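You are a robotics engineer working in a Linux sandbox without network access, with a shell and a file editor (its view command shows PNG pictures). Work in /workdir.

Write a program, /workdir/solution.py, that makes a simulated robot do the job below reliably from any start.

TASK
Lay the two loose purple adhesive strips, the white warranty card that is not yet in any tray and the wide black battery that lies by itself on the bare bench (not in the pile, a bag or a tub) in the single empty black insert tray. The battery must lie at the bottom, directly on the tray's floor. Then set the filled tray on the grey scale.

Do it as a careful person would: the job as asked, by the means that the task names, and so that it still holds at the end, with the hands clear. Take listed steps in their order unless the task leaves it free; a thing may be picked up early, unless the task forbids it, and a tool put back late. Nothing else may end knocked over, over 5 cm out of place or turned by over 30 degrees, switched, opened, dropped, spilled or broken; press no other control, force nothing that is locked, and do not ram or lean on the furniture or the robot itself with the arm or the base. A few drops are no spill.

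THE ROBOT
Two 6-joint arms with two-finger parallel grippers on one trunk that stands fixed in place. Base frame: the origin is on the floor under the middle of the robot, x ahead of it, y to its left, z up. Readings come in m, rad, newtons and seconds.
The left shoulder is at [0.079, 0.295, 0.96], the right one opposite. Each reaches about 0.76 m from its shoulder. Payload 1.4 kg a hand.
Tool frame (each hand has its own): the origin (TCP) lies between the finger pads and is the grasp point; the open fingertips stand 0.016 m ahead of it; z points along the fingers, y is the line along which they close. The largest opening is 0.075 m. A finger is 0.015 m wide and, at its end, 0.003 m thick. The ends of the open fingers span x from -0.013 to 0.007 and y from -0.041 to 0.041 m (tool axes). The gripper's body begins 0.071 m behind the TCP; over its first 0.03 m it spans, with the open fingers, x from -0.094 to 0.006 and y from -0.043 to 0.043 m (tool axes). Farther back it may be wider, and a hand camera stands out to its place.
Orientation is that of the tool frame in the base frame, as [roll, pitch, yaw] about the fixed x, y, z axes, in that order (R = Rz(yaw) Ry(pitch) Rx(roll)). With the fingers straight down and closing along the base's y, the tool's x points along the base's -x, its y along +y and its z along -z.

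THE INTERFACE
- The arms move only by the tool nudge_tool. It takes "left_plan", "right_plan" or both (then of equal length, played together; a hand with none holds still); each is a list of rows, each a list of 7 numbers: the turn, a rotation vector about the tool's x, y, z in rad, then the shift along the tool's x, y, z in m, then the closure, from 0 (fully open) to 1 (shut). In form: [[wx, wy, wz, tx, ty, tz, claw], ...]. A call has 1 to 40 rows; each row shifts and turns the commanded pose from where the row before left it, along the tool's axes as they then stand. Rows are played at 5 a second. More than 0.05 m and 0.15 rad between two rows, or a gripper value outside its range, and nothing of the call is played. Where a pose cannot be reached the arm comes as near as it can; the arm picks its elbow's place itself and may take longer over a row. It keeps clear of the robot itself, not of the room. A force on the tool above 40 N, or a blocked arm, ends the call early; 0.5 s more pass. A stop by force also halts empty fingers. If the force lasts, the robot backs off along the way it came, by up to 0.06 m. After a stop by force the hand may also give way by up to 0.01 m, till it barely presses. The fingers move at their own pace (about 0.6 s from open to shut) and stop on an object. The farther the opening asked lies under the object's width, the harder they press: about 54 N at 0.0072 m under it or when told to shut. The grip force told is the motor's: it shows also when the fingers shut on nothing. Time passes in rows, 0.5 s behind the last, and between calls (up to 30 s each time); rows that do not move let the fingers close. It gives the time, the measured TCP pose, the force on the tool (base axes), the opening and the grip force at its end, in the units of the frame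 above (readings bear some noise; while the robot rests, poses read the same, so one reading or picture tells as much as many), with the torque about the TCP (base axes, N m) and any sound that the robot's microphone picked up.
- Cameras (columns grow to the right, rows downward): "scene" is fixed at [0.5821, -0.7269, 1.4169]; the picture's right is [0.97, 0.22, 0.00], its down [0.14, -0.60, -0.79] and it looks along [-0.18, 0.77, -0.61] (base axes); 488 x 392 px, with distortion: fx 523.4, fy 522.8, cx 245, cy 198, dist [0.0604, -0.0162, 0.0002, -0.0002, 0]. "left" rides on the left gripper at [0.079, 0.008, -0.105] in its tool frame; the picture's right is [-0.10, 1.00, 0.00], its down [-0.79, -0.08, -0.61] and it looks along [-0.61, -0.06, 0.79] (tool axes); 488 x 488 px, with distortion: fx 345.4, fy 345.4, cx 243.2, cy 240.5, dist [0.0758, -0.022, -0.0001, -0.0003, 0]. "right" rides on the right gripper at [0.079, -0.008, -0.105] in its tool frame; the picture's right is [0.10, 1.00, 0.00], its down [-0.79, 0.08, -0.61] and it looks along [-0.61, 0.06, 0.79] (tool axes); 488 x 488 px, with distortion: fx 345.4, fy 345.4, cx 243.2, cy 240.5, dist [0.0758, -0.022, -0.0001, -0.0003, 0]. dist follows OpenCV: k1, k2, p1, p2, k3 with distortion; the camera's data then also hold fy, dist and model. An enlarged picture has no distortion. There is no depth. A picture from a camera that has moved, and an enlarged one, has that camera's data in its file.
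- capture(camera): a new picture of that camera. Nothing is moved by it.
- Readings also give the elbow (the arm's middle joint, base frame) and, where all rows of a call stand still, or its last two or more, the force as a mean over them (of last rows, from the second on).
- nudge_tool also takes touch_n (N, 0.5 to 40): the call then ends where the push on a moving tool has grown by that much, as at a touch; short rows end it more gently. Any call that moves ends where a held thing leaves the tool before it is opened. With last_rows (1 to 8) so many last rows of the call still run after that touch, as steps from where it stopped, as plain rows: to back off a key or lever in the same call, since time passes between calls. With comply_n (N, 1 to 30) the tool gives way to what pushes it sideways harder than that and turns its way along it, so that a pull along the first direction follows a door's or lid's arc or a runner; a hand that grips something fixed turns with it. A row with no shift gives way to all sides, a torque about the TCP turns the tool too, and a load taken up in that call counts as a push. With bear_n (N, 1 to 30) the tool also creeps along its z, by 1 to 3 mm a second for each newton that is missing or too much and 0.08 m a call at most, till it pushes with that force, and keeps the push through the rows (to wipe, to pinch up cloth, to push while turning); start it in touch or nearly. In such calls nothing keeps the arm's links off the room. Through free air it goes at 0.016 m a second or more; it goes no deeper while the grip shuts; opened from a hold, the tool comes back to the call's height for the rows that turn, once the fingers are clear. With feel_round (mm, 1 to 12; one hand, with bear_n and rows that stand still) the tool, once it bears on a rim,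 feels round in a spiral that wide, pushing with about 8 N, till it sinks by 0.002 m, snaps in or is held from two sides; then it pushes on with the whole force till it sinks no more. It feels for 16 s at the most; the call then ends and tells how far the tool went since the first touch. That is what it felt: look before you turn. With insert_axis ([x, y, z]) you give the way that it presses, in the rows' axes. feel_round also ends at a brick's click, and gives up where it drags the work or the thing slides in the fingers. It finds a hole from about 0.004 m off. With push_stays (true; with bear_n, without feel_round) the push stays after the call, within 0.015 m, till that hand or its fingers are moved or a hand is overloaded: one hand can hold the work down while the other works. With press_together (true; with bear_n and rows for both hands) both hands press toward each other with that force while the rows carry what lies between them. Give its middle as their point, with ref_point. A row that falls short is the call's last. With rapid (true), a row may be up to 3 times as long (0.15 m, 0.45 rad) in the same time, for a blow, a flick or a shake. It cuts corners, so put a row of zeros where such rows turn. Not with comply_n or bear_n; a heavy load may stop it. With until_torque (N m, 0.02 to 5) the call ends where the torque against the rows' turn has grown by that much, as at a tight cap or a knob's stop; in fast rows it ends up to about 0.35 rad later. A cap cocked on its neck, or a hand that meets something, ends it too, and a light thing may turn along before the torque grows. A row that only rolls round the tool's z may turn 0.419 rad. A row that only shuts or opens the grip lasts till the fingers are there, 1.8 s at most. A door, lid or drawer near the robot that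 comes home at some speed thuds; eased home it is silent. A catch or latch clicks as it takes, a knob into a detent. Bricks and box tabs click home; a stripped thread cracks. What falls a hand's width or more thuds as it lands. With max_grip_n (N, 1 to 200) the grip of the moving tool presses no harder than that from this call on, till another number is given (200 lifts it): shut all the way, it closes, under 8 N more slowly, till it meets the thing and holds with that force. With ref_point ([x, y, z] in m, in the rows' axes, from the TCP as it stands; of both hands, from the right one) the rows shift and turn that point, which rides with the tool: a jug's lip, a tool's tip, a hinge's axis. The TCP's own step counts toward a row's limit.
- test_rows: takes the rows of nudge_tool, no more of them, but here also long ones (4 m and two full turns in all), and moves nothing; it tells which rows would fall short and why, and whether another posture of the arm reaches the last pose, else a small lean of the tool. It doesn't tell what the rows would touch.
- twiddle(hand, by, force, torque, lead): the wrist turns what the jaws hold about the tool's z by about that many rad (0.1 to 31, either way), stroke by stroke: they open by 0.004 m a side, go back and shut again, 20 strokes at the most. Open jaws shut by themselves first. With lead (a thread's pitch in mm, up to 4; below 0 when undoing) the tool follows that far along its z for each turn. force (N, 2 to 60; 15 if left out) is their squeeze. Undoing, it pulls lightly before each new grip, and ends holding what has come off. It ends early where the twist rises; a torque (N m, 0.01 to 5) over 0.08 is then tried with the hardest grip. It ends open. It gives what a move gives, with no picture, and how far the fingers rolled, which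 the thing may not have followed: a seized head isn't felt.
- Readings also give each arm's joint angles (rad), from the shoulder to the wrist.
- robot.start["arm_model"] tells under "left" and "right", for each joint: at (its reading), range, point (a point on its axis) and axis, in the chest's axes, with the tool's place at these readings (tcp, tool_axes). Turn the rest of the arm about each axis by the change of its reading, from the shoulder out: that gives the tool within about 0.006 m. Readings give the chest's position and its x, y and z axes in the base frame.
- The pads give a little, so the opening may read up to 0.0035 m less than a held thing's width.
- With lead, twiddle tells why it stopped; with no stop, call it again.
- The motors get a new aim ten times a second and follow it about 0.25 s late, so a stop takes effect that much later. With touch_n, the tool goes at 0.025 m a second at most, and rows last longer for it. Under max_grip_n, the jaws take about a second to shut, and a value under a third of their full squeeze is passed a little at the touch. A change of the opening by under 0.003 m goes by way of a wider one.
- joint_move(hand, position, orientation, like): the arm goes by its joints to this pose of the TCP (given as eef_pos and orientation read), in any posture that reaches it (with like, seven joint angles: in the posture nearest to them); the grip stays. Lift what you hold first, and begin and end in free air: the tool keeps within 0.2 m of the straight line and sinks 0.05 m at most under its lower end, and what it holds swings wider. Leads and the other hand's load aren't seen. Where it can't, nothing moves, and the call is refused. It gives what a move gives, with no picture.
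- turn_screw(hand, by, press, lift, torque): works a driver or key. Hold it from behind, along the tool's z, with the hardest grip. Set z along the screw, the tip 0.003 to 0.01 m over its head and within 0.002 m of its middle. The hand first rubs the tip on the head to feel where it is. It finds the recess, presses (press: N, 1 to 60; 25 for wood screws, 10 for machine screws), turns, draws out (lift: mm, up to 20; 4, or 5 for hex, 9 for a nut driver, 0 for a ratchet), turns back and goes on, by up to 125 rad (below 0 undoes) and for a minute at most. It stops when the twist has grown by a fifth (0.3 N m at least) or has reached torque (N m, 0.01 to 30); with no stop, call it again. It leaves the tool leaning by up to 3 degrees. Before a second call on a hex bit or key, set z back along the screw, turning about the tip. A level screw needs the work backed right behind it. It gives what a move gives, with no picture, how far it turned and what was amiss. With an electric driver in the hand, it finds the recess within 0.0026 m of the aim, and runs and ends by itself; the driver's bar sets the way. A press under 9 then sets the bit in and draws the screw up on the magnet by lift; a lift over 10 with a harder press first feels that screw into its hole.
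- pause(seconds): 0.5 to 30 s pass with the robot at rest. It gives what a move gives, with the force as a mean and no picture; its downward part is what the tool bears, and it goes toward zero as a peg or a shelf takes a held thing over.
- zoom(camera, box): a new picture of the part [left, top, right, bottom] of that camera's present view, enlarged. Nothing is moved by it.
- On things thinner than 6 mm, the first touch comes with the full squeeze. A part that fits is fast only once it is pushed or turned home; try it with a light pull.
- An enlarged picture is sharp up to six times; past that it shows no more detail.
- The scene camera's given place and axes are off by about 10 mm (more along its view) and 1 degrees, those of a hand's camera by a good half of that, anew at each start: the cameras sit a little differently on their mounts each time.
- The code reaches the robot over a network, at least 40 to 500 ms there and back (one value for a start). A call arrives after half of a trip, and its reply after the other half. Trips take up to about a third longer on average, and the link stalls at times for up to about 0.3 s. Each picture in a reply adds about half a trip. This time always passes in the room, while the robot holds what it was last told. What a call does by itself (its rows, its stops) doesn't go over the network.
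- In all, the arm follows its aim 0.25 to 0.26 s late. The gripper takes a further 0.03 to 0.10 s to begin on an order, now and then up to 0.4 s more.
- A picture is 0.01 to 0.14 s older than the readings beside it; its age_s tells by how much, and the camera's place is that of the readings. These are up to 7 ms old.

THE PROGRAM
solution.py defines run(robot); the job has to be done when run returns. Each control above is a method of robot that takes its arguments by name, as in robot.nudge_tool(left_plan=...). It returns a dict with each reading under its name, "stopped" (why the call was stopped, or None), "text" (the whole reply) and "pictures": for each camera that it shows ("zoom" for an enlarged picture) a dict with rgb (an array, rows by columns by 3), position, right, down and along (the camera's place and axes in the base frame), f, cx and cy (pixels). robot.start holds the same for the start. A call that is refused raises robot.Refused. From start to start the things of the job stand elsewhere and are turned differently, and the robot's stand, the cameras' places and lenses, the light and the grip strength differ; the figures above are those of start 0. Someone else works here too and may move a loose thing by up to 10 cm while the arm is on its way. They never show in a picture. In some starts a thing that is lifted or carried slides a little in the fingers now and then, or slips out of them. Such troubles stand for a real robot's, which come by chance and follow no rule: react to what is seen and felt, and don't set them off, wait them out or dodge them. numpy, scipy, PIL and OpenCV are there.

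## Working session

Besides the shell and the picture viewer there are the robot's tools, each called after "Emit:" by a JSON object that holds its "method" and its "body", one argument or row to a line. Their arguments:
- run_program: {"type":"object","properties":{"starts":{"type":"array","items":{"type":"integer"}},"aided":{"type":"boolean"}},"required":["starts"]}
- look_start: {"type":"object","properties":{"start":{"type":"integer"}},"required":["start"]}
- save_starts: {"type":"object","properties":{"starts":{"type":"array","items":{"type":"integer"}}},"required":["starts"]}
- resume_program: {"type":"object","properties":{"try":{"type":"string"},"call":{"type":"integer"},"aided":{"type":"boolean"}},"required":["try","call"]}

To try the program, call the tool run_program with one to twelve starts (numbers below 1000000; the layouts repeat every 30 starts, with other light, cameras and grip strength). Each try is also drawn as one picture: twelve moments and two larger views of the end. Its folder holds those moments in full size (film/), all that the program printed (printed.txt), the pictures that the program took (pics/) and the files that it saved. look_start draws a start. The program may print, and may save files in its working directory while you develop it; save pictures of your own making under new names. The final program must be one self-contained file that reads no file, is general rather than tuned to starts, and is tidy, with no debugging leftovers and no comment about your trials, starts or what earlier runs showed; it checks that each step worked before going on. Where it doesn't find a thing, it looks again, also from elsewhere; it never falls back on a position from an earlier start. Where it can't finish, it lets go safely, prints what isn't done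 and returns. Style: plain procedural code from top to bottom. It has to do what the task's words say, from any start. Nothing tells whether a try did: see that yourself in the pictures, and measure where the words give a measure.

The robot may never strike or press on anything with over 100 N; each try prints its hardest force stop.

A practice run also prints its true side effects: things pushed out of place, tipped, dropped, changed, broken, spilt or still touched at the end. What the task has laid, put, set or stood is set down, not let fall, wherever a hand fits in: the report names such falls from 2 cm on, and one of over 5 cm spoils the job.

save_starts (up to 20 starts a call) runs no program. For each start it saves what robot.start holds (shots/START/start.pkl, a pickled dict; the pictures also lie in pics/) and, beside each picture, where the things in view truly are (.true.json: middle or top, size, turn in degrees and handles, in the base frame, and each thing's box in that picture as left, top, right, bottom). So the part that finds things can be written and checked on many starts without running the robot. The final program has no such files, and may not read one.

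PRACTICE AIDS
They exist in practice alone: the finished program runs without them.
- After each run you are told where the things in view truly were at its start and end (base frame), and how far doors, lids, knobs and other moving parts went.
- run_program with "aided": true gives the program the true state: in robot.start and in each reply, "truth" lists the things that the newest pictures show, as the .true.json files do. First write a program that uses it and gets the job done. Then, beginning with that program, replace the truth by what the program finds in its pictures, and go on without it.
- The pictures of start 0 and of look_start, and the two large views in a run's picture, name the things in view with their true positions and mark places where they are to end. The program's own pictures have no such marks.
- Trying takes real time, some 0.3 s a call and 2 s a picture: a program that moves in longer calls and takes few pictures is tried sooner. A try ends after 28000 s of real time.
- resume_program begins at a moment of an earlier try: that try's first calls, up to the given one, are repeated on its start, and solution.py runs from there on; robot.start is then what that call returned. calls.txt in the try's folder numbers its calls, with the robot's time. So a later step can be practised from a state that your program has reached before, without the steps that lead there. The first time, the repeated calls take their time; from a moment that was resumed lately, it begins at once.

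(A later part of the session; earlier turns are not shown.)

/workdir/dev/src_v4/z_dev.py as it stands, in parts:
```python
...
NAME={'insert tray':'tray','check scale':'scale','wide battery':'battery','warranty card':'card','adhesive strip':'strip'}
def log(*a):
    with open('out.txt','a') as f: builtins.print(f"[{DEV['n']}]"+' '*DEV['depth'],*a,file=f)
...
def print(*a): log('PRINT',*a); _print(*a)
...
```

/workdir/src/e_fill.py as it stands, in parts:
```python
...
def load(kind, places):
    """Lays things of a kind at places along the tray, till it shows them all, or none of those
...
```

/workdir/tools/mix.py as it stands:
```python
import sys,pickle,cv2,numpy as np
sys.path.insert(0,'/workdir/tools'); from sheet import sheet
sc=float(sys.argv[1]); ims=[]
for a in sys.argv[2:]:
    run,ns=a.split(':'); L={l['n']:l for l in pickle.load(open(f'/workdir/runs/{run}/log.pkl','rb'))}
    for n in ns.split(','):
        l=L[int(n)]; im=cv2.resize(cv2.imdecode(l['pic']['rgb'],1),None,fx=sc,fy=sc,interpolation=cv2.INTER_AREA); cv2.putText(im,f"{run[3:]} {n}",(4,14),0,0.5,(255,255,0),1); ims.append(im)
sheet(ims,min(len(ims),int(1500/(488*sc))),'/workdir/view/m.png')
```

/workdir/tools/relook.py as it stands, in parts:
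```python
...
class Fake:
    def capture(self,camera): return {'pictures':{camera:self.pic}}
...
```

```bash
cd /workdir && ls runs/047_start56 && ls runs/047_start56/pics | tail -40 && sed -n 222,242p runs/047_start56/calls.txt | cut -c1-400
```

```text
calls.txt
film
film.png
log.pkl
out.txt
pics
printed.txt
solution.py
210_left.json
210_left.png
213_left.json
213_left.png
215_left.json
215_left.png
226_left.json
226_left.png
231_right.json
231_right.png
233_right.json
233_right.png
235_right.json
235_right.png
237_right.json
237_right.png
239_right.json
239_right.png
253_right.json
253_right.png
255_right.json
255_right.png
257_right.json
257_right.png
259_right.json
259_right.png
262_right.json
262_right.png
266_right.json
266_right.png
288_right.json
288_right.png
292_right.json
292_right.png
294_right.json
294_right.png
301_right.json
301_right.png
316_right.json
316_right.png
222 392.3 s nudge_tool
223 395.1 s nudge_tool
224 395.5 s capture
225 397.7 s nudge_tool
226 399.2 s nudge_tool
227 399.6 s capture
228 402.3 s nudge_tool
229 403.7 s nudge_tool
230 405.2 s nudge_tool
231 406.7 s nudge_tool
232 408.1 s nudge_tool
233 410.0 s nudge_tool
234 412.3 s nudge_tool
235 413.9 s nudge_tool
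236 415.6 s nudge_tool
237 417.3 s nudge_tool
238 419.0 s nudge_tool
239 420.6 s nudge_tool
240 423.1 s nudge_tool
241 425.3 s nudge_tool
242 426.8 s nudge_tool
```

```bash
cd /workdir && python tools/mix.py 0.9 047_start56:221,224,227,248 && python - <<'E'
import pickle
L=pickle.load(open('runs/047_start56/log.pkl','rb'))
for e in L:
    if e['n'] in (199,201,203,221,224,227,248):
        print(e['n'],e['cam'],[ (t['name'][:8],t['centre'],t.get('top_z'),t.get('yaw')) for t in (e['truth'] or []) if t['name'] in ('insert tray','wide battery','warranty card','adhesive strip')])
E
```

```text
221 right [('wide bat', [0.355, 0.081, 0.764], None, -45.0), ('adhesive', [0.372, 0.065, 0.767], 0.767, None), ('adhesive', [0.35, 0.088, 0.767], 0.767, None), ('warranty', [0.358, 0.078, 0.766], 0.767, None), ('insert t', [0.361, 0.078, 0.767], None, -45.0)]
224 right [('wide bat', [0.355, 0.081, 0.764], None, -45.0), ('adhesive', [0.372, 0.065, 0.767], 0.767, None), ('adhesive', [0.35, 0.088, 0.767], 0.767, None), ('warranty', [0.358, 0.078, 0.766], 0.767, None), ('insert t', [0.361, 0.078, 0.767], None, -45.0)]
227 right [('wide bat', [0.355, 0.081, 0.764], None, -45.0), ('adhesive', [0.372, 0.065, 0.767], 0.767, None), ('adhesive', [0.35, 0.088, 0.767], 0.767, None), ('warranty', [0.358, 0.078, 0.766], 0.767, None), ('insert t', [0.361, 0.078, 0.767], None, -45.0)]
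248 right [('wide bat', [0.493, -0.12, 0.804], None, -45.0), ('adhesive', [0.513, -0.124, 0.81], 0.814, None), ('adhesive', [0.493, -0.105, 0.818], 0.831, None), ('warranty', [0.498, -0.112, 0.81], 0.818, None), ('insert t', [0.499, -0.123, 0.806], None, -46.0)]
```

View /workdir/view/m.png

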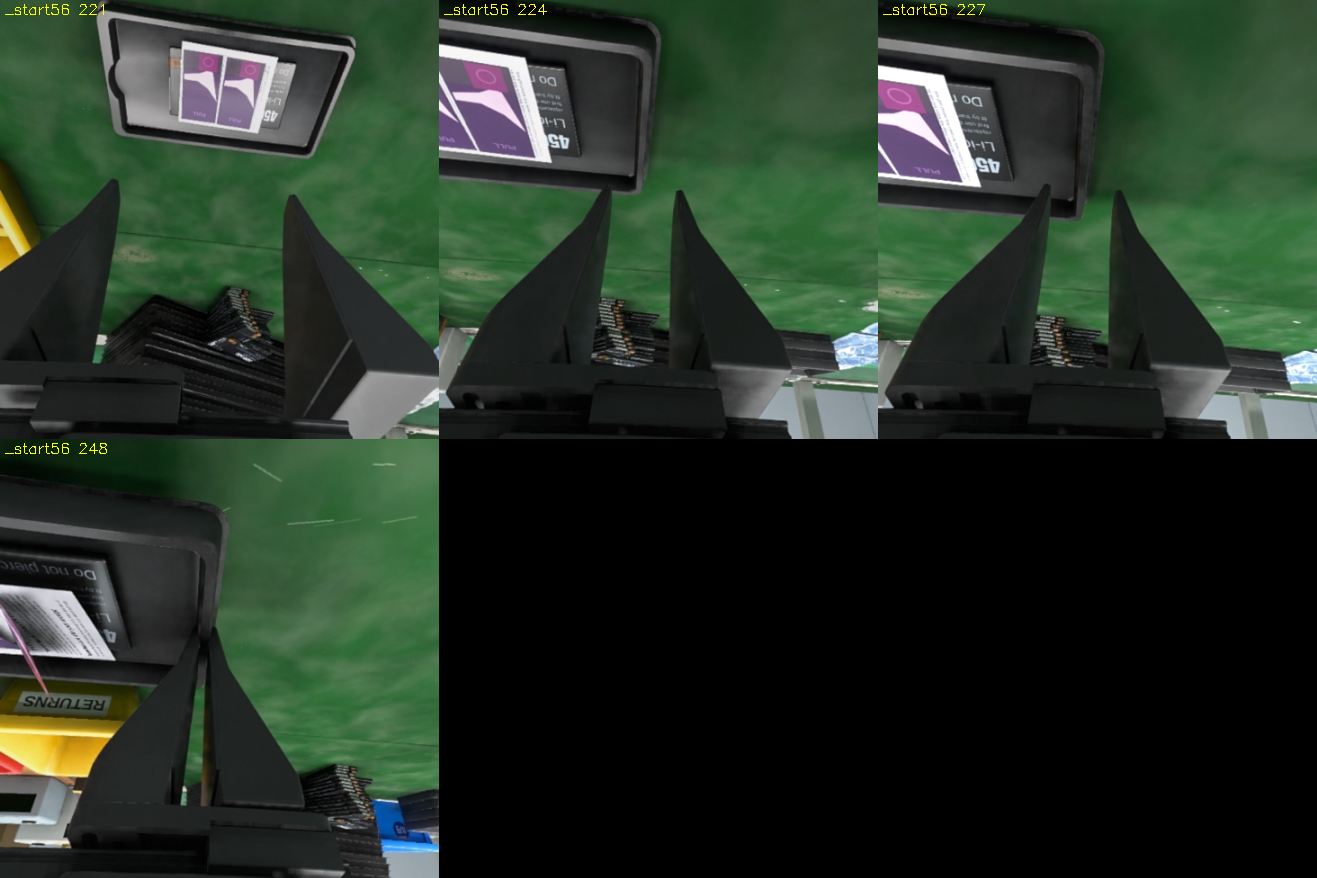

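```bash
cd /workdir && cat build.sh && cat dev/x18.py && cat > dev/x20.py <<'E'
def run(robot):
    s=robot.start
    builtins.print({k:v for k,v in s.items() if k.startswith('right') })
    out=robot.capture(camera='right')
    builtins.print([(t['name'][:8],t['centre'],t.get('top_z'),t.get('yaw'),t.get('tilt')) for t in out['truth'] if t['name'] in NAME])
E
./build.sh dev/x20.py
```

```text
#!/bin/bash
# usage: build.sh [dev file]
cd /workdir
if [ -n "$1" ]; then cat src/[a-g]_*.py $1 src/z_dev.py > solution.py; else cat src/[a-g]_*.py src/z_dev.py > solution.py; fi
python -m py_compile solution.py

def run(robot):
    begin(robot)
    hand=work_with('left')
    count_inside(hand,{'kind':'strip'})
    weigh()
    withdraw('right')
```

Emit:
{"method": "resume_program", "body": {
  "try": "047_start56",
  "call": 234,
  "aided": true
}}

```text
start 56: the program ran to its end; ended at 413 s after 2 calls; force stops 0; side effects: insert is still touched; picture: runs/048_start56/film.png
truly, at the start (base frame, m): wide battery middle [0.481, -0.056, 0.762], turned -45.0 degrees; insert top [0.359, 0.079, 0.762], turned -45.0 degrees; adhesive strip middle [0.534, 0.11, 0.76], its own corners [[0.503, 0.104, 0.76], [0.522, 0.081, 0.76], [0.565, 0.116, 0.76], [0.546, 0.139, 0.76]], 100% lying open; adhesive strip middle [0.569, 0.082, 0.76], its own corners [[0.54, 0.07, 0.76], [0.562, 0.051, 0.76], [0.599, 0.093, 0.76], [0.576, 0.113, 0.76]], 100% lying open; warranty card middle [0.488, 0.163, 0.76], its own corners [[0.44, 0.156, 0.76], [0.489, 0.115, 0.76], [0.535, 0.17, 0.76], [0.486, 0.211, 0.76]], 100% lying open; insert tray middle [0.361, 0.078, 0.767], turned -45.0 degrees; check scale middle [0.642, -0.319, 0.769], turned -52.0 degrees;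 phone battery middle [0.566, 0.37, 0.821], turned -173.0 degrees; phone battery middle [0.568, 0.37, 0.816], turned -170.0 degrees; phone battery middle [0.567, 0.366, 0.807], turned -165.0 degrees; phone battery middle [0.569, 0.369, 0.812], turned -169.0 degrees; phone battery middle [0.571, 0.367, 0.803], turned -164.0 degrees; phone battery middle [0.571, 0.363, 0.794], turned -156.0 degrees; phone battery middle [0.571, 0.367, 0.798], turned -163.0 degrees; phone battery middle [0.571, 0.361, 0.789], turned -157.0 degrees; phone battery middle [0.571, 0.359, 0.785], turned -157.0 degrees
truly, at the end (base frame, m): wide battery middle [0.355, 0.079, 0.765], turned -45.0 degrees; insert top [0.359, 0.077, 0.763], turned -46.0 degrees; adhesive strip middle [0.372, 0.062, 0.767], its own corners [[0.342, 0.054, 0.767], [0.363, 0.032, 0.767], [0.403, 0.071, 0.767], [0.382, 0.092, 0.767]], 100% lying open; adhesive strip middle [0.351, 0.086, 0.767], its own corners [[0.32, 0.078, 0.767], [0.34, 0.056, 0.767], [0.382, 0.094, 0.767], [0.361, 0.116, 0.767]], 100% lying open; warranty card middle [0.358, 0.076, 0.767], its own corners [[0.357, 0.124, 0.767], [0.31, 0.081, 0.767], [0.359, 0.028, 0.767], [0.406, 0.071, 0.767]], 100% lying open; insert tray middle [0.361, 0.076, 0.767], turned -46.0 degrees; check scale middle [0.642, -0.319, 0.769], turned -52.0 degrees; front filled anti-static bag middle [0.237, 0.634, 0.764]; short battery middle [0.567, 0.421, 0.821], turned -81.0 degrees; phone battery middle [0.566, 0.37, 0.821], turned -173.0 degrees; phone battery middle [0.573, 0.403, 0.825], turned -89.0 degrees; short battery middle [0.564, 0.419, 0.807], turned -75.0 degrees; short battery middle [0.57, 0.422, 0.816], turned -81.0 degrees; phone battery middle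 [0.568, 0.37, 0.816], turned -170.0 degrees; short battery middle [0.572, 0.422, 0.812], turned -80.0 degrees; phone battery middle [0.569, 0.369, 0.812], turned -169.0 degrees
truly, parts that move: check scale tare button slides from 0 (shut) to 2 (open) mm: -0 at the start, -0 to -0 on the way, -0 at the end
{'right_eef_pos': [0.3028, 0.1489, 0.7845], 'right_orientation': [-3.098, 0.365, -2.282], 'right_contact_force': [-0.9, -4.0, 4.7], 'right_mean force': [-1.53, -2.71, 3.77], 'right_moment': [0.17, 0.01, 0.03], 'right_opening': 0.0042, 'right_grasp_force': 50.3, 'right_joint angles': [1.098, 0.944, 0.0, 1.232, 0.621, 1.698, 0.223], 'right_elbow': [0.1684, -0.0928, 1.1171], "right joints allow a turn about the tool's z of": [1.745, -2.269]}
EXC
```

```bash
cd /workdir && cat > dev/x20.py <<'E'
def run(robot):
    s=robot.start
    builtins.print({k:v for k,v in s.items() if k.startswith('right') })
E
./build.sh dev/x20.py
```

```text
(no output)
```

Emit:
{"method": "resume_program", "body": {
  "try": "047_start56",
  "call": 235
}}

```text
start 56: the program ran to its end; ended at 415 s after 1 calls; force stops 0; side effects: insert is still touched; picture: runs/049_start56/film.png
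truly, at the start (base frame, m): wide battery middle [0.481, -0.056, 0.762], turned -45.0 degrees; insert top [0.359, 0.079, 0.762], turned -45.0 degrees; adhesive strip middle [0.534, 0.11, 0.76], its own corners [[0.503, 0.104, 0.76], [0.522, 0.081, 0.76], [0.565, 0.116, 0.76], [0.546, 0.139, 0.76]], 100% lying open; adhesive strip middle [0.569, 0.082, 0.76], its own corners [[0.54, 0.07, 0.76], [0.562, 0.051, 0.76], [0.599, 0.093, 0.76], [0.576, 0.113, 0.76]], 100% lying open; warranty card middle [0.488, 0.163, 0.76], its own corners [[0.44, 0.156, 0.76], [0.489, 0.115, 0.76], [0.535, 0.17, 0.76], [0.486, 0.211, 0.76]], 100% lying open; insert tray middle [0.361, 0.078, 0.767], turned -45.0 degrees; check scale middle [0.642, -0.319, 0.769], turned -52.0 degrees; phone battery middle [0.566, 0.37, 0.821], turned -173.0 degrees; phone battery middle [0.568, 0.37, 0.816], turned -170.0 degrees; phone battery middle [0.567, 0.366, 0.807], turned -165.0 degrees; phone battery middle [0.569, 0.369, 0.812], turned -169.0 degrees; phone battery middle [0.571, 0.367, 0.803], turned -164.0 degrees; phone battery middle [0.571, 0.363, 0.794], turned -156.0 degrees; phone battery middle [0.571, 0.367, 0.798], turned -163.0 degrees; phone battery middle [0.571, 0.361, 0.789], turned -157.0 degrees; phone battery middle [0.571, 0.359, 0.785], turned -157.0 degrees
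truly, at the end (base frame, m): wide battery middle [0.355, 0.078, 0.765], turned -46.0 degrees; insert top [0.359, 0.077, 0.763], turned -46.0 degrees; adhesive strip middle [0.372, 0.062, 0.767], its own corners [[0.342, 0.054, 0.767], [0.363, 0.032, 0.767], [0.403, 0.071, 0.767], [0.382, 0.092, 0.767]], 100% lying open; adhesive strip middle [0.351, 0.086, 0.767], its own corners [[0.32, 0.078, 0.767], [0.34, 0.056, 0.767], [0.382, 0.094, 0.767], [0.361, 0.116, 0.767]], 100% lying open; warranty card middle [0.358, 0.075, 0.767], its own corners [[0.357, 0.124, 0.767], [0.31, 0.08, 0.767], [0.359, 0.027, 0.767], [0.406, 0.071, 0.767]], 100% lying open; insert tray middle [0.36, 0.075, 0.767], turned -46.0 degrees; check scale middle [0.642, -0.319, 0.769], turned -52.0 degrees; front filled anti-static bag middle [0.237, 0.634, 0.764]; short battery middle [0.567, 0.421, 0.821], turned -81.0 degrees; phone battery middle [0.566, 0.37, 0.821], turned -173.0 degrees; phone battery middle [0.573, 0.403, 0.825], turned -89.0 degrees; short battery middle [0.564, 0.419, 0.807], turned -75.0 degrees; short battery middle [0.57, 0.422, 0.816], turned -81.0 degrees; phone battery middle [0.568, 0.37, 0.816], turned -170.0 degrees; short battery middle [0.572, 0.422, 0.812], turned -80.0 degrees; phone battery middle [0.569, 0.369, 0.812], turned -169.0 degrees
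{'right_eef_pos': [0.3034, 0.1485, 0.785], 'right_orientation': [-3.098, 0.365, -2.282], 'right_contact_force': [0.2, -1.1, 2.2], 'right_mean force': [-0.5, -0.05, 1.18], 'right_moment': [0.23, -0.07, 0.0], 'right_opening': 0.0042, 'right_grasp_force': 50.3, 'right_joint angles': [1.096, 0.942, 0.0, 1.232, 0.621, 1.698, 0.222], 'right_elbow': [0.1684, -0.0928, 1.1171], "right joints allow a turn about the tool's z of": [1.745, -2.269]}
```

Emit:
{"method": "resume_program", "body": {
  "try": "047_start56",
  "call": 237
}}

```text
start 56: the program ran to its end; ended at 418 s after 1 calls; force stops 0; side effects: insert is still touched; picture: runs/050_start56/film.png
truly, at the start (base frame, m): wide battery middle [0.481, -0.056, 0.762], turned -45.0 degrees; insert top [0.359, 0.079, 0.762], turned -45.0 degrees; adhesive strip middle [0.534, 0.11, 0.76], its own corners [[0.503, 0.104, 0.76], [0.522, 0.081, 0.76], [0.565, 0.116, 0.76], [0.546, 0.139, 0.76]], 100% lying open; adhesive strip middle [0.569, 0.082, 0.76], its own corners [[0.54, 0.07, 0.76], [0.562, 0.051, 0.76], [0.599, 0.093, 0.76], [0.576, 0.113, 0.76]], 100% lying open; warranty card middle [0.488, 0.163, 0.76], its own corners [[0.44, 0.156, 0.76], [0.489, 0.115, 0.76], [0.535, 0.17, 0.76], [0.486, 0.211, 0.76]], 100% lying open; insert tray middle [0.361, 0.078, 0.767], turned -45.0 degrees; check scale middle [0.642, -0.319, 0.769], turned -52.0 degrees; phone battery middle [0.566, 0.37, 0.821], turned -173.0 degrees; phone battery middle [0.568, 0.37, 0.816], turned -170.0 degrees; phone battery middle [0.567, 0.366, 0.807], turned -165.0 degrees; phone battery middle [0.569, 0.369, 0.812], turned -169.0 degrees; phone battery middle [0.571, 0.367, 0.803], turned -164.0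 degrees; phone battery middle [0.571, 0.363, 0.794], turned -156.0 degrees; phone battery middle [0.571, 0.367, 0.798], turned -163.0 degrees; phone battery middle [0.571, 0.361, 0.789], turned -157.0 degrees; phone battery middle [0.571, 0.359, 0.785], turned -157.0 degrees
truly, at the end (base frame, m): wide battery middle [0.353, 0.074, 0.767], turned -45.0 degrees; insert top [0.357, 0.072, 0.765], turned -46.0 degrees; adhesive strip middle [0.37, 0.066, 0.774], its own corners [[0.34, 0.057, 0.777], [0.361, 0.036, 0.778], [0.399, 0.075, 0.766], [0.378, 0.096, 0.768]], 100% lying open; adhesive strip middle [0.351, 0.086, 0.781], its own corners [[0.322, 0.077, 0.791], [0.335, 0.061, 0.769], [0.379, 0.096, 0.772], [0.366, 0.111, 0.794]], 78% lying open; warranty card middle [0.355, 0.079, 0.773], its own corners [[0.353, 0.126, 0.766], [0.307, 0.083, 0.779], [0.358, 0.032, 0.783], [0.403, 0.074, 0.768]], 100% lying open; insert tray middle [0.359, 0.071, 0.769], turned -46.0 degrees; check scale middle [0.642, -0.319, 0.769], turned -52.0 degrees; front filled anti-static bag middle [0.237, 0.634, 0.764]; short battery middle [0.567, 0.421, 0.821], turned -81.0 degrees; phone battery middle [0.566, 0.37, 0.821], turned -173.0 degrees; phone battery middle [0.573, 0.403, 0.825], turned -89.0 degrees; short battery middle [0.564, 0.419, 0.807], turned -75.0 degrees; short battery middle [0.57, 0.422, 0.816], turned -81.0 degrees; phone battery middle [0.568, 0.37, 0.816], turned -170.0 degrees; short battery middle [0.572, 0.422, 0.812], turned -80.0 degrees; phone battery middle [0.569, 0.369, 0.812], turned -169.0 degrees
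{'right_eef_pos': [0.3015, 0.1439, 0.7865], 'right_orientation': [-3.091, 0.342, -2.273], 'right_contact_force': [1.7, 2.1, -0.7], 'right_mean force': [0.88, 2.67, -1.39], 'right_moment': [0.17, -0.08, -0.04], 'right_opening': 0.0042, 'right_grasp_force': 50.3, 'right_joint angles': [1.094, 0.939, 0.0, 1.227, 0.651, 1.695, 0.215], 'right_elbow': [0.1684, -0.0938, 1.1181], "right joints allow a turn about the tool's z of": [1.92, -2.269]}
```

```bash
cd /workdir && cat > tools/droop.py <<'E'
import glob,re,sys
rows=[]
for f in sorted(glob.glob('runs/0[34]*_start*/out.txt')):
    t=open(f).read()
    for m in re.finditer(r'> take_tray \(right (-?1) (-?[\d.]+) (-?[\d.]+)\)(.*?)< take_tray\s+= (\S+)\s*\n\s*TRUTH ([^\n]*)(.*?)(?=> take_tray|\Z)',t,re.S):
        side,head,tilt,body,res,truth,rest=m.groups()
        tl=[int(x) for x in re.findall(r'tray\[[^\]]*\] y-?\d+ t(\d+)',truth+rest.split('set_down')[0])]
        td=re.search(r'touch_down.*?tip=\[([^\]]*)\] Fz=(\S+)',body)
        g=re.findall(r'grips.*?tip=\[([^\]]*)\] Fz=(\S+) w=(\S+)',body)
        print(f[5:-8],side,tilt,res,'tilts',tl,td.groups() if td else None,g[:1], 'MISS' if 'MISS' in body else '')
E
python tools/droop.py | sort -k3,3 | cut -c1-200 | tail -75
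```

```text
035_start26 1 0.175 0.872 tilts [0, 0, 1, 2, 2, 2] ('0.297,0.141,0.008', '5.8') [('0.297,0.142,0.045', '-1.5', '0.0044')] 
035_start26 1 0.175 None tilts [0, 0, 0, 0] None [] 
035_start26 1 0.175 None tilts [0, 0] None [] 
035_start26 1 0.175 None tilts [0, 0] None [] 
035_start28 1 0.175 None tilts [0, 0, 0] None [] 
035_start28 1 0.175 None tilts [0, 0] None [] 
035_start28 1 0.175 None tilts [0, 0] None [] 
037_start26 1 0.175 1.263 tilts [0, 0, 1, 1, 2, 1] ('0.276,0.109,0.004', '3.3') [('0.276,0.108,0.044', '-2.2', '0.0039')] 
037_start26 1 0.175 1.361 tilts [3, 3, 3, 3, 3, 0] ('0.520,-0.231,0.012', '3.7') [('0.525,-0.230,0.044', '-3.1', '0.0037')] 
037_start26 1 0.175 None tilts [0, 0] ('0.281,0.122,0.004', '5.2') [('0.282,0.121,0.042', '-2.1', '0.0001')] 
037_start28 1 0.175 1.829 tilts [1, 1, 1, 1, 1] ('0.283,0.085,0.002', '4.7') [('0.285,0.085,0.045', '-2.8', '0.0040')] 
037_start28 1 0.175 1.990 tilts [6, 7, 7, 8, 9] ('0.464,-0.183,0.010', '3.9') [('0.471,-0.182,0.043', '-1.5', '0.0041')] 
039_start30 -1 0.175 0.715 tilts [1, 2, 0] ('0.420,0.035,0.003', '5.3') [('0.421,0.034,0.016', '-2.5', '0.0078')] 
039_start33 1 0.175 0.764 tilts [1, 0, 0, 1, 0, 0, 2, 0, 0, 2, 0, 0, 2, 0, 0] ('0.331,0.117,0.007', '3.8') [('0.330,0.113,0.013', '-1.0', '0.0039')] 
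039_start36 -1 0.175 -0.261 tilts [2, 1, 1, 2, 2] ('0.300,0.042,0.004', '3.1') [('0.300,0.041,0.016', '-1.8', '0.0080')] 
039_start36 -1 0.175 -0.419 tilts [8, 7, 7, 7, 6] ('0.508,-0.282,0.011', '4.4') [('0.515,-0.282,0.033', '-2.2', '0.0072')] 
039_start38 1 0.175 1.791 tilts [1, 1, 1, 1, 1] ('0.284,0.056,0.003', '5.4') [('0.282,0.056,0.015', '-2.2', '0.0041')] 
039_start38 1 0.175 1.833 tilts [3, 2, 3, 3, 3] ('0.523,-0.303,0.011', '4.2') [('0.528,-0.304,0.032', '-1.6', '0.0042')] 
035_start28 1 0.262 0.784 tilts [2, 1, 3, 2, 2] ('0.297,0.156,0.010', '9.1') [('0.297,0.154,0.044', '-3.0', '0.0039')] 
037_start26 1 0.262 0.872 tilts [4, 4, 3, 5, 5] ('0.312,0.159,0.009', '6.0') [('0.310,0.158,0.046', '-1.0', '0.0037')] 
039_start30 1 0.262 None tilts [0] None [] MISS
039_start31 -1 0.262 0.797 tilts [1, 1, 2, 4, 4] ('0.422,0.021,0.001', '3.9') [('0.425,0.024,0.016', '-3.2', '0.0061')] 
039_start35 1 0.262 0.782 tilts [1, 0, 0, 1, 1] ('0.302,0.156,0.009', '4.7') [('0.303,0.153,0.010', '3.0', '0.0039')] 
039_start36 -1 0.262 0.833 tilts [3, 2, 3, 3, 2] ('0.390,0.053,0.002', '3.4') [('0.389,0.051,0.013', '-3.1', '0.0059')] 
041_start30 1 0.262 0.718 tilts [1, 1, 1, 2, 1] ('0.296,0.177,0.011', '11.4') [('0.295,0.177,0.012', '4.1', '0.0040')] MISS
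041_start36 -1 0.262 0.832 tilts [2, 1, 2, 4, 3] ('0.388,0.053,0.000', '3.6') [('0.391,0.053,0.015', '-2.2', '0.0061')] 
047_start50 -1 0.262 None tilts [0] ('0.423,0.024,0.001', '4.3') [('0.425,0.025,0.015', '0.4', '0.0003')] 
047_start55 1 0.262 0.803 tilts [1, 0, 0, 0, 0, 0, 0, 0, 0, 1, 0, 0, 0, 0, 1, 1] ('0.332,0.121,0.007', '5.4') [('0.333,0.120,0.011', '-1.1', '0.0040')] 
047_start58 1 0.262 0.833 tilts [1, 1, 2, 2, 1] ('0.306,0.168,0.010', '7.9') [('0.307,0.168,0.011', '5.1', '0.0040')] MISS
047_start63 1 0.262 0.778 tilts [0, 0, 2, 0, 0, 0, 0, 4, 0, 0, 0, 2, 3] ('0.336,0.120,0.007', '5.6') [('0.334,0.119,0.012', '-1.6', '0.0041')] 
035_start23 1 0.349 None tilts [0] None [] MISS
037_start28 1 0.349 0.828 tilts [1, 3, 7, 3, 4] ('0.309,0.167,0.008', '4.0') [('0.308,0.163,0.043', '-0.9', '0.0039')] 
039_start37 1 0.349 0.878 tilts [1, 0, 0, 2, 3, 5, 5] ('0.263,0.211,0.007', '3.2') [('0.262,0.205,0.011', '-1.5', '0.0040')] 
039_start38 1 0.349 0.773 tilts [2, 1, 2, 1, 1] ('0.317,0.147,0.009', '7.1') [('0.315,0.147,0.011', '3.0', '0.0042')] 
039_start39 -1 0.349 0.728 tilts [2, 0, 0, 0, 4, 0, 0, 0, 4, 6, 7] ('0.420,0.022,0.000', '3.8') [('0.424,0.023,0.012', '-2.1', '0.0057')] 
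041_start38 1 0.349 0.787 tilts [1, 1, 2, 1, 1] ('0.314,0.148,0.010', '9.1') [('0.316,0.148,0.012', '-1.3', '0.0041')] 
047_start54 -1 0.349 0.766 tilts [1, 0, 0, 1, 0, 0, 1, 1, 1] ('0.433,0.024,0.007', '5.8') [('0.429,0.020,0.010', '-1.3', '0.0080')] 
047_start56 1 0.349 0.850 tilts [1, 1, 2, 1, 1] ('0.306,0.151,0.006', '3.7') [('0.301,0.141,0.011', '-2.8', '0.0038')] MISS
039_start32 1 0.436 0.782 tilts [1, 3, 3, 2, 3] ('0.266,0.169,0.000', '4.3') [('0.267,0.174,0.016', '-0.6', '0.0038')] 
039_start40 1 0.436 0.748 tilts [1, 3, 2, 3, 4] ('0.303,0.135,-0.000', '5.4') [('0.303,0.135,0.016', '-1.5', '0.0039')] 
041_start42 -1 0.436 0.814 tilts [3, 0, 2, 0, 2, 4, 3] ('0.424,0.091,0.001', '4.4') [('0.426,0.091,0.013', '-2.5', '0.0059')] 
041_start45 1 0.436 0.805 tilts [1, 3, 2, 5, 5] ('0.266,0.200,0.008', '5.2') [('0.264,0.189,0.011', '0.1', '0.0040')] MISS
041_start48 -1 0.436 0.794 tilts [2, 3, 2, 3, 3] ('0.426,0.031,0.006', '4.5') [('0.428,0.031,0.013', '-2.9', '0.0073')] 
047_start51 1 0.436 0.797 tilts [2, 1, 0, 0, 0, 1, 0, 0, 0, 2, 0, 0, 0, 1, 0, 0, 0] ('0.342,0.128,0.009', '10.0') [('0.342,0.129,0.011', '1.8', '0.0039')] 
047_start52 1 0.436 0.772 tilts [1, 0, 0, 0, 0, 0, 0, 0, 0, 0, 0, 0, 0, 0] ('0.333,0.123,0.004', '4.8') [('0.332,0.120,0.014', '-2.1', '0.0039')] 
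039_start34 1 0.524 0.800 tilts [1, 1, 2, 2, 2] ('0.341,0.166,0.000', '5.2') [('0.340,0.165,0.012', '-2.4', '0.0039')] 
041_start41 1 0.524 0.794 tilts [1, 0, 0, 0, 1, 0, 0, 0, 1, 0, 0, 0, 1, 0, 0, 0, 1, 0, 0, 0] ('0.337,0.110,0.005', '4.1') [('0.336,0.111,0.013', '-1.7', '0.0035')] 
041_start46 1 0.524 0.805 tilts [2, 2, 2, 0, 0, 0, 0, 1, 0, 0] ('0.317,0.157,0.010', '9.2') [('0.314,0.153,0.012', '2.7', '0.0040')] MISS
041_start47 1 0.524 0.778 tilts [1, 1, 0, 2, 1] ('0.290,0.170,0.006', '4.6') [('0.287,0.168,0.012', '-1.4', '0.0038')] 
047_start64 1 0.524 0.811 tilts [1, 2, 3, 2, 3] ('0.343,0.166,0.001', '5.2') [('0.343,0.166,0.013', '-2.5', '0.0037')] 
041_start49 1 0.611 0.786 tilts [1, 2, 2, 2, 3] ('0.308,0.224,0.005', '4.0') [('0.308,0.220,0.011', '-2.0', '0.0039')] 
047_start59 -1 0.611 0.748 tilts [4, 0] ('0.451,0.058,-0.001', '4.3') [('0.453,0.060,0.015', '-1.1', '0.0061')] 
035_start23 -1 0.698 0.549 tilts [1, 3, 3, 4, 5] ('0.344,0.019,-0.002', '4.2') [('0.348,0.022,0.044', '-2.7', '0.0084')] 
035_start23 -1 0.698 None tilts [2] ('0.339,0.014,-0.001', '3.3') [('0.343,0.021,0.047', '-2.7', '0.0083')] 
037_start27 -1 0.698 None tilts [1, 0] ('0.533,0.043,-0.003', '6.2') [('0.536,0.044,0.043', '-1.5', '0.0083')] 
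041_start43 -1 0.698 0.758 tilts [1, 1, 1, 2, 2] ('0.389,0.038,0.001', '4.9') [('0.391,0.040,0.014', '-2.4', '0.0075')] 
041_start43 1 0.698 None tilts [0] ('0.275,0.168,0.053', '2.1') [('0.275,0.167,0.052', '2.1', '0.0000')] MISS
041_start44 1 0.698 0.835 tilts [0, 0, 0, 2, 0, 0, 0, 2, 0, 0, 0, 1, 0, 0, 0, 2, 0, 0, 0] ('0.335,0.123,0.000', '4.5') [('0.336,0.123,0.014', '-2.2', '0.0037')] 
044_start44 1 0.698 0.834 tilts [1, 0, 0, 2, 0, 0, 0, 3, 0, 0, 0, 0, 2, 0, 0, 0, 3, 0, 0, 0] ('0.335,0.124,-0.000', '3.6') [('0.336,0.126,0.015', '-2.3', '0.0040')] 
045_start43 -1 0.698 0.758 tilts [1, 1, 1, 3, 3] ('0.388,0.040,0.000', '5.2') [('0.389,0.039,0.013', '-2.0', '0.0081')] 
046_start14 1 0.698 0.763 tilts [1, 0, 0, 0, 1, 0, 0, 1, 0, 0, 2, 0, 0, 1, 0, 0] ('0.331,0.123,0.006', '3.5') [('0.327,0.117,0.009', '-2.8', '0.0038')] MISS
046_start14 1 0.698 None tilts [0, 0, 0, 0] ('0.333,0.121,0.006', '3.3') [('0.331,0.117,0.012', '-4.1', '0.0034')] 
046_start27 -1 0.698 0.797 tilts [1, 0, 1, 0, 0, 4, 6, 4] ('0.494,0.004,-0.001', '5.6') [('0.498,0.007,0.016', '-1.4', '0.0078')] 
047_start50 1 0.698 0.688 tilts [1, 1, 1, 1, 1] ('0.311,0.165,0.002', '4.8') [('0.309,0.164,0.012', '-2.6', '0.0037')] 
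047_start53 -1 0.698 0.708 tilts [2, 3, 2, 4, 5] ('0.379,0.048,-0.002', '3.2') [('0.384,0.050,0.014', '-2.1', '0.0080')] 
047_start57 -1 0.698 0.811 tilts [0, 2, 0, 8, 0, 7, 0, 7, 0] ('0.495,0.007,0.000', '3.2') [('0.492,0.005,0.013', '-0.7', '0.0076')] 
047_start59 1 0.698 0.863 tilts [1, 2, 0, 1, 1] ('0.350,0.132,0.002', '3.7') [('0.350,0.132,0.013', '-2.1', '0.0037')] 
```

```bash
cd /workdir && grep -n "take_tray" runs/047_start57/out.txt | head -3; awk '/> take_tray/{f=1} f' runs/047_start57/out.txt | cut -c1-220; grep plan_carry runs/047_start57/out.txt
```

```text
128:[203]  > take_tray (right -1 0.804 0.698)
134:[218]  < take_tray  = 0.811 
[203]  > take_tray (right -1 0.804 0.698)
[207]   < look (right) = (view (<tray 0.437,0.071 y136 s1.01 m0.98 v0.4>)) lean=[ 1.6 -7. ] sag=2.9 h=54
[209]   < look (right) = (view (<tray 0.434,0.069 y136 s1.01 m0.98 v0.5>)) lean=[ 0.6 -7.3] sag=4.6 h=28
[211]   < touch_down (right 3) = None tip=[0.495,0.007,0.000] Fz=3.2 w=0.0277 g=0
[217]   < grips (right) = True tip=[0.492,0.005,0.013] Fz=-0.7 w=0.0076 g=42
[218]   < grips (right) = True tip=[0.495,0.009,0.042] Fz=-3.2 w=0.0075 g=43
[218]  < take_tray  = 0.811 
        TRUTH batt[0.425, 0.076, 0.805] y-40 t0 stri[0.413, 0.09, 0.808] top0.808 stri[0.437, 0.067, 0.808] top0.808 card[0.427, 0.075, 0.808] top0.808 tray[0.426, 0.077, 0.808] y-42 t0 stri[0.476, 0.682, 0.803] top0.803
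[218]  < turning_place (right [0.434,0.069,0.760] [0.701,-0.295,0.760] R) = [0.567,-0.113,0.760] 
[218]  > move_tray (right -1 0.698 [0.567,-0.113,0.760] 0.811)
[221]   < grips (right) = True tip=[0.529,-0.037,0.043] Fz=0.2 w=0.0075 g=43
[222]   < grips (right) = True tip=[0.564,-0.082,0.043] Fz=0.3 w=0.0075 g=43
[223]   < grips (right) = True tip=[0.596,-0.127,0.045] Fz=0.1 w=0.0075 g=43
[224]   < grips (right) = True tip=[0.631,-0.172,0.043] Fz=-0.5 w=0.0075 g=43
[224]  < move_tray  = True 
        TRUTH batt[0.562, -0.11, 0.808] y-40 t2 stri[0.55, -0.095, 0.811] top0.811 stri[0.574, -0.119, 0.81] top0.81 card[0.563, -0.11, 0.81] top0.811 tray[0.563, -0.108, 0.81] y-42 t2 stri[0.476, 0.682, 0.803] top0.803 
[225]  > move_tray (right -1 0.698 [0.567,-0.113,0.760] -0.725)
[227]   < grips (right) = True tip=[0.604,-0.192,0.045] Fz=-0.2 w=0.0075 g=44
[228]   < grips (right) = True tip=[0.570,-0.199,0.043] Fz=-2.6 w=0.0075 g=43
[229]   < grips (right) = True tip=[0.541,-0.194,0.045] Fz=-3.0 w=0.0068 g=38
[231]   < grips (right) = True tip=[0.510,-0.177,0.044] Fz=0.5 w=0.0068 g=38
[231]  < move_tray  = True 
        TRUTH batt[0.56, -0.102, 0.791] y-124 t8 stri[0.575, -0.087, 0.79] top0.793 stri[0.554, -0.113, 0.795] top0.798 card[0.561, -0.101, 0.793] top0.799 tray[0.558, -0.099, 0.793] y-123 t8 stri[0.476, 0.682, 0.803] to
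[232]  > move_tray (right -1 0.698 [0.567,-0.113,0.760] -0.725)
[234]   < grips (right) = True tip=[0.510,-0.178,0.046] Fz=-1.9 w=0.0068 g=38
[234]  < move_tray  = True 
        TRUTH batt[0.561, -0.103, 0.796] y-124 t7 stri[0.575, -0.088, 0.797] top0.8 stri[0.555, -0.114, 0.8] top0.803 card[0.562, -0.102, 0.798] top0.804 tray[0.559, -0.1, 0.798] y-123 t7 stri[0.476, 0.682, 0.803] top0.8
[235]  > move_tray (right -1 0.698 [0.701,-0.295,0.760] -0.725)
[237]   < grips (right) = True tip=[0.544,-0.224,0.043] Fz=-0.2 w=0.0069 g=38
[238]   < grips (right) = True tip=[0.577,-0.269,0.044] Fz=0.2 w=0.0069 g=38
[240]   < grips (right) = True tip=[0.613,-0.315,0.045] Fz=0.4 w=0.0069 g=38
[241]   < grips (right) = True tip=[0.641,-0.359,0.044] Fz=-0.5 w=0.0069 g=38
[241]  < move_tray  = True 
        TRUTH batt[0.691, -0.286, 0.796] y-124 t7 stri[0.7, -0.254, 0.794] top0.798 stri[0.68, -0.28, 0.798] top0.801 card[0.687, -0.269, 0.796] top0.802 tray[0.689, -0.283, 0.798] y-122 t7 stri[0.476, 0.682, 0.803] top0
[242]  > set_down (right 0.018)
[242]   < grips (right) = True tip=[0.641,-0.359,0.044] Fz=-0.5 w=0.0069 g=38
[249]   < touch_down (right 3) = None tip=[0.640,-0.360,0.021] Fz=5.7 w=0.0064 g=36
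[253]  < set_down  = None 
        TRUTH batt[0.678, -0.307, 0.782] y-136 t0 stri[0.679, -0.286, 0.785] top0.785 stri[0.658, -0.308, 0.785] top0.785 card[0.674, -0.296, 0.784] top0.784 tray[0.686, -0.299, 0.785] y-136 t0 stri[0.476, 0.682, 0.803] 
[255]  < look (right R) = (view (<scale 0.726,-0.269 y122 s0.78 m1.00 v0.2>)) lean=[ 0.2 -5.2] sag=3.1 h=147
[255]  < by_walls ([0.701,-0.295,0.760] 0.080) = <tray 0.695,-0.287 y42 s0.53 m0.00 v0.0> 
[255]  < survey (right) = (<tray 0.695,-0.287 y42 s0.53 m0.00 v0.0> True) 
[255] < weigh  = None 
        TRUTH batt[0.678, -0.307, 0.782] y-136 t0 stri[0.679, -0.286, 0.785] top0.785 stri[0.658, -0.308, 0.785] top0.785 card[0.674, -0.296, 0.784] top0.784 tray[0.686, -0.299, 0.785] y-136 t0 stri[0.476, 0.682, 0.803] 
[255] PRINT The filled tray stands on the scale.
[256] END cpu 33 batt[0.678, -0.307, 0.782] y-136 t0 stri[0.679, -0.286, 0.785] top0.785 stri[0.658, -0.308, 0.785] top0.785 card[0.674, -0.296, 0.784] top0.784 tray[0.686, -0.299, 0.785] y-136 t0 stri[0.476, 0.682, 0.80
[195]  < plan_carry (right R) = (-1 0.804 0.698 [0.701,-0.286,0.760] -0.725) 
```

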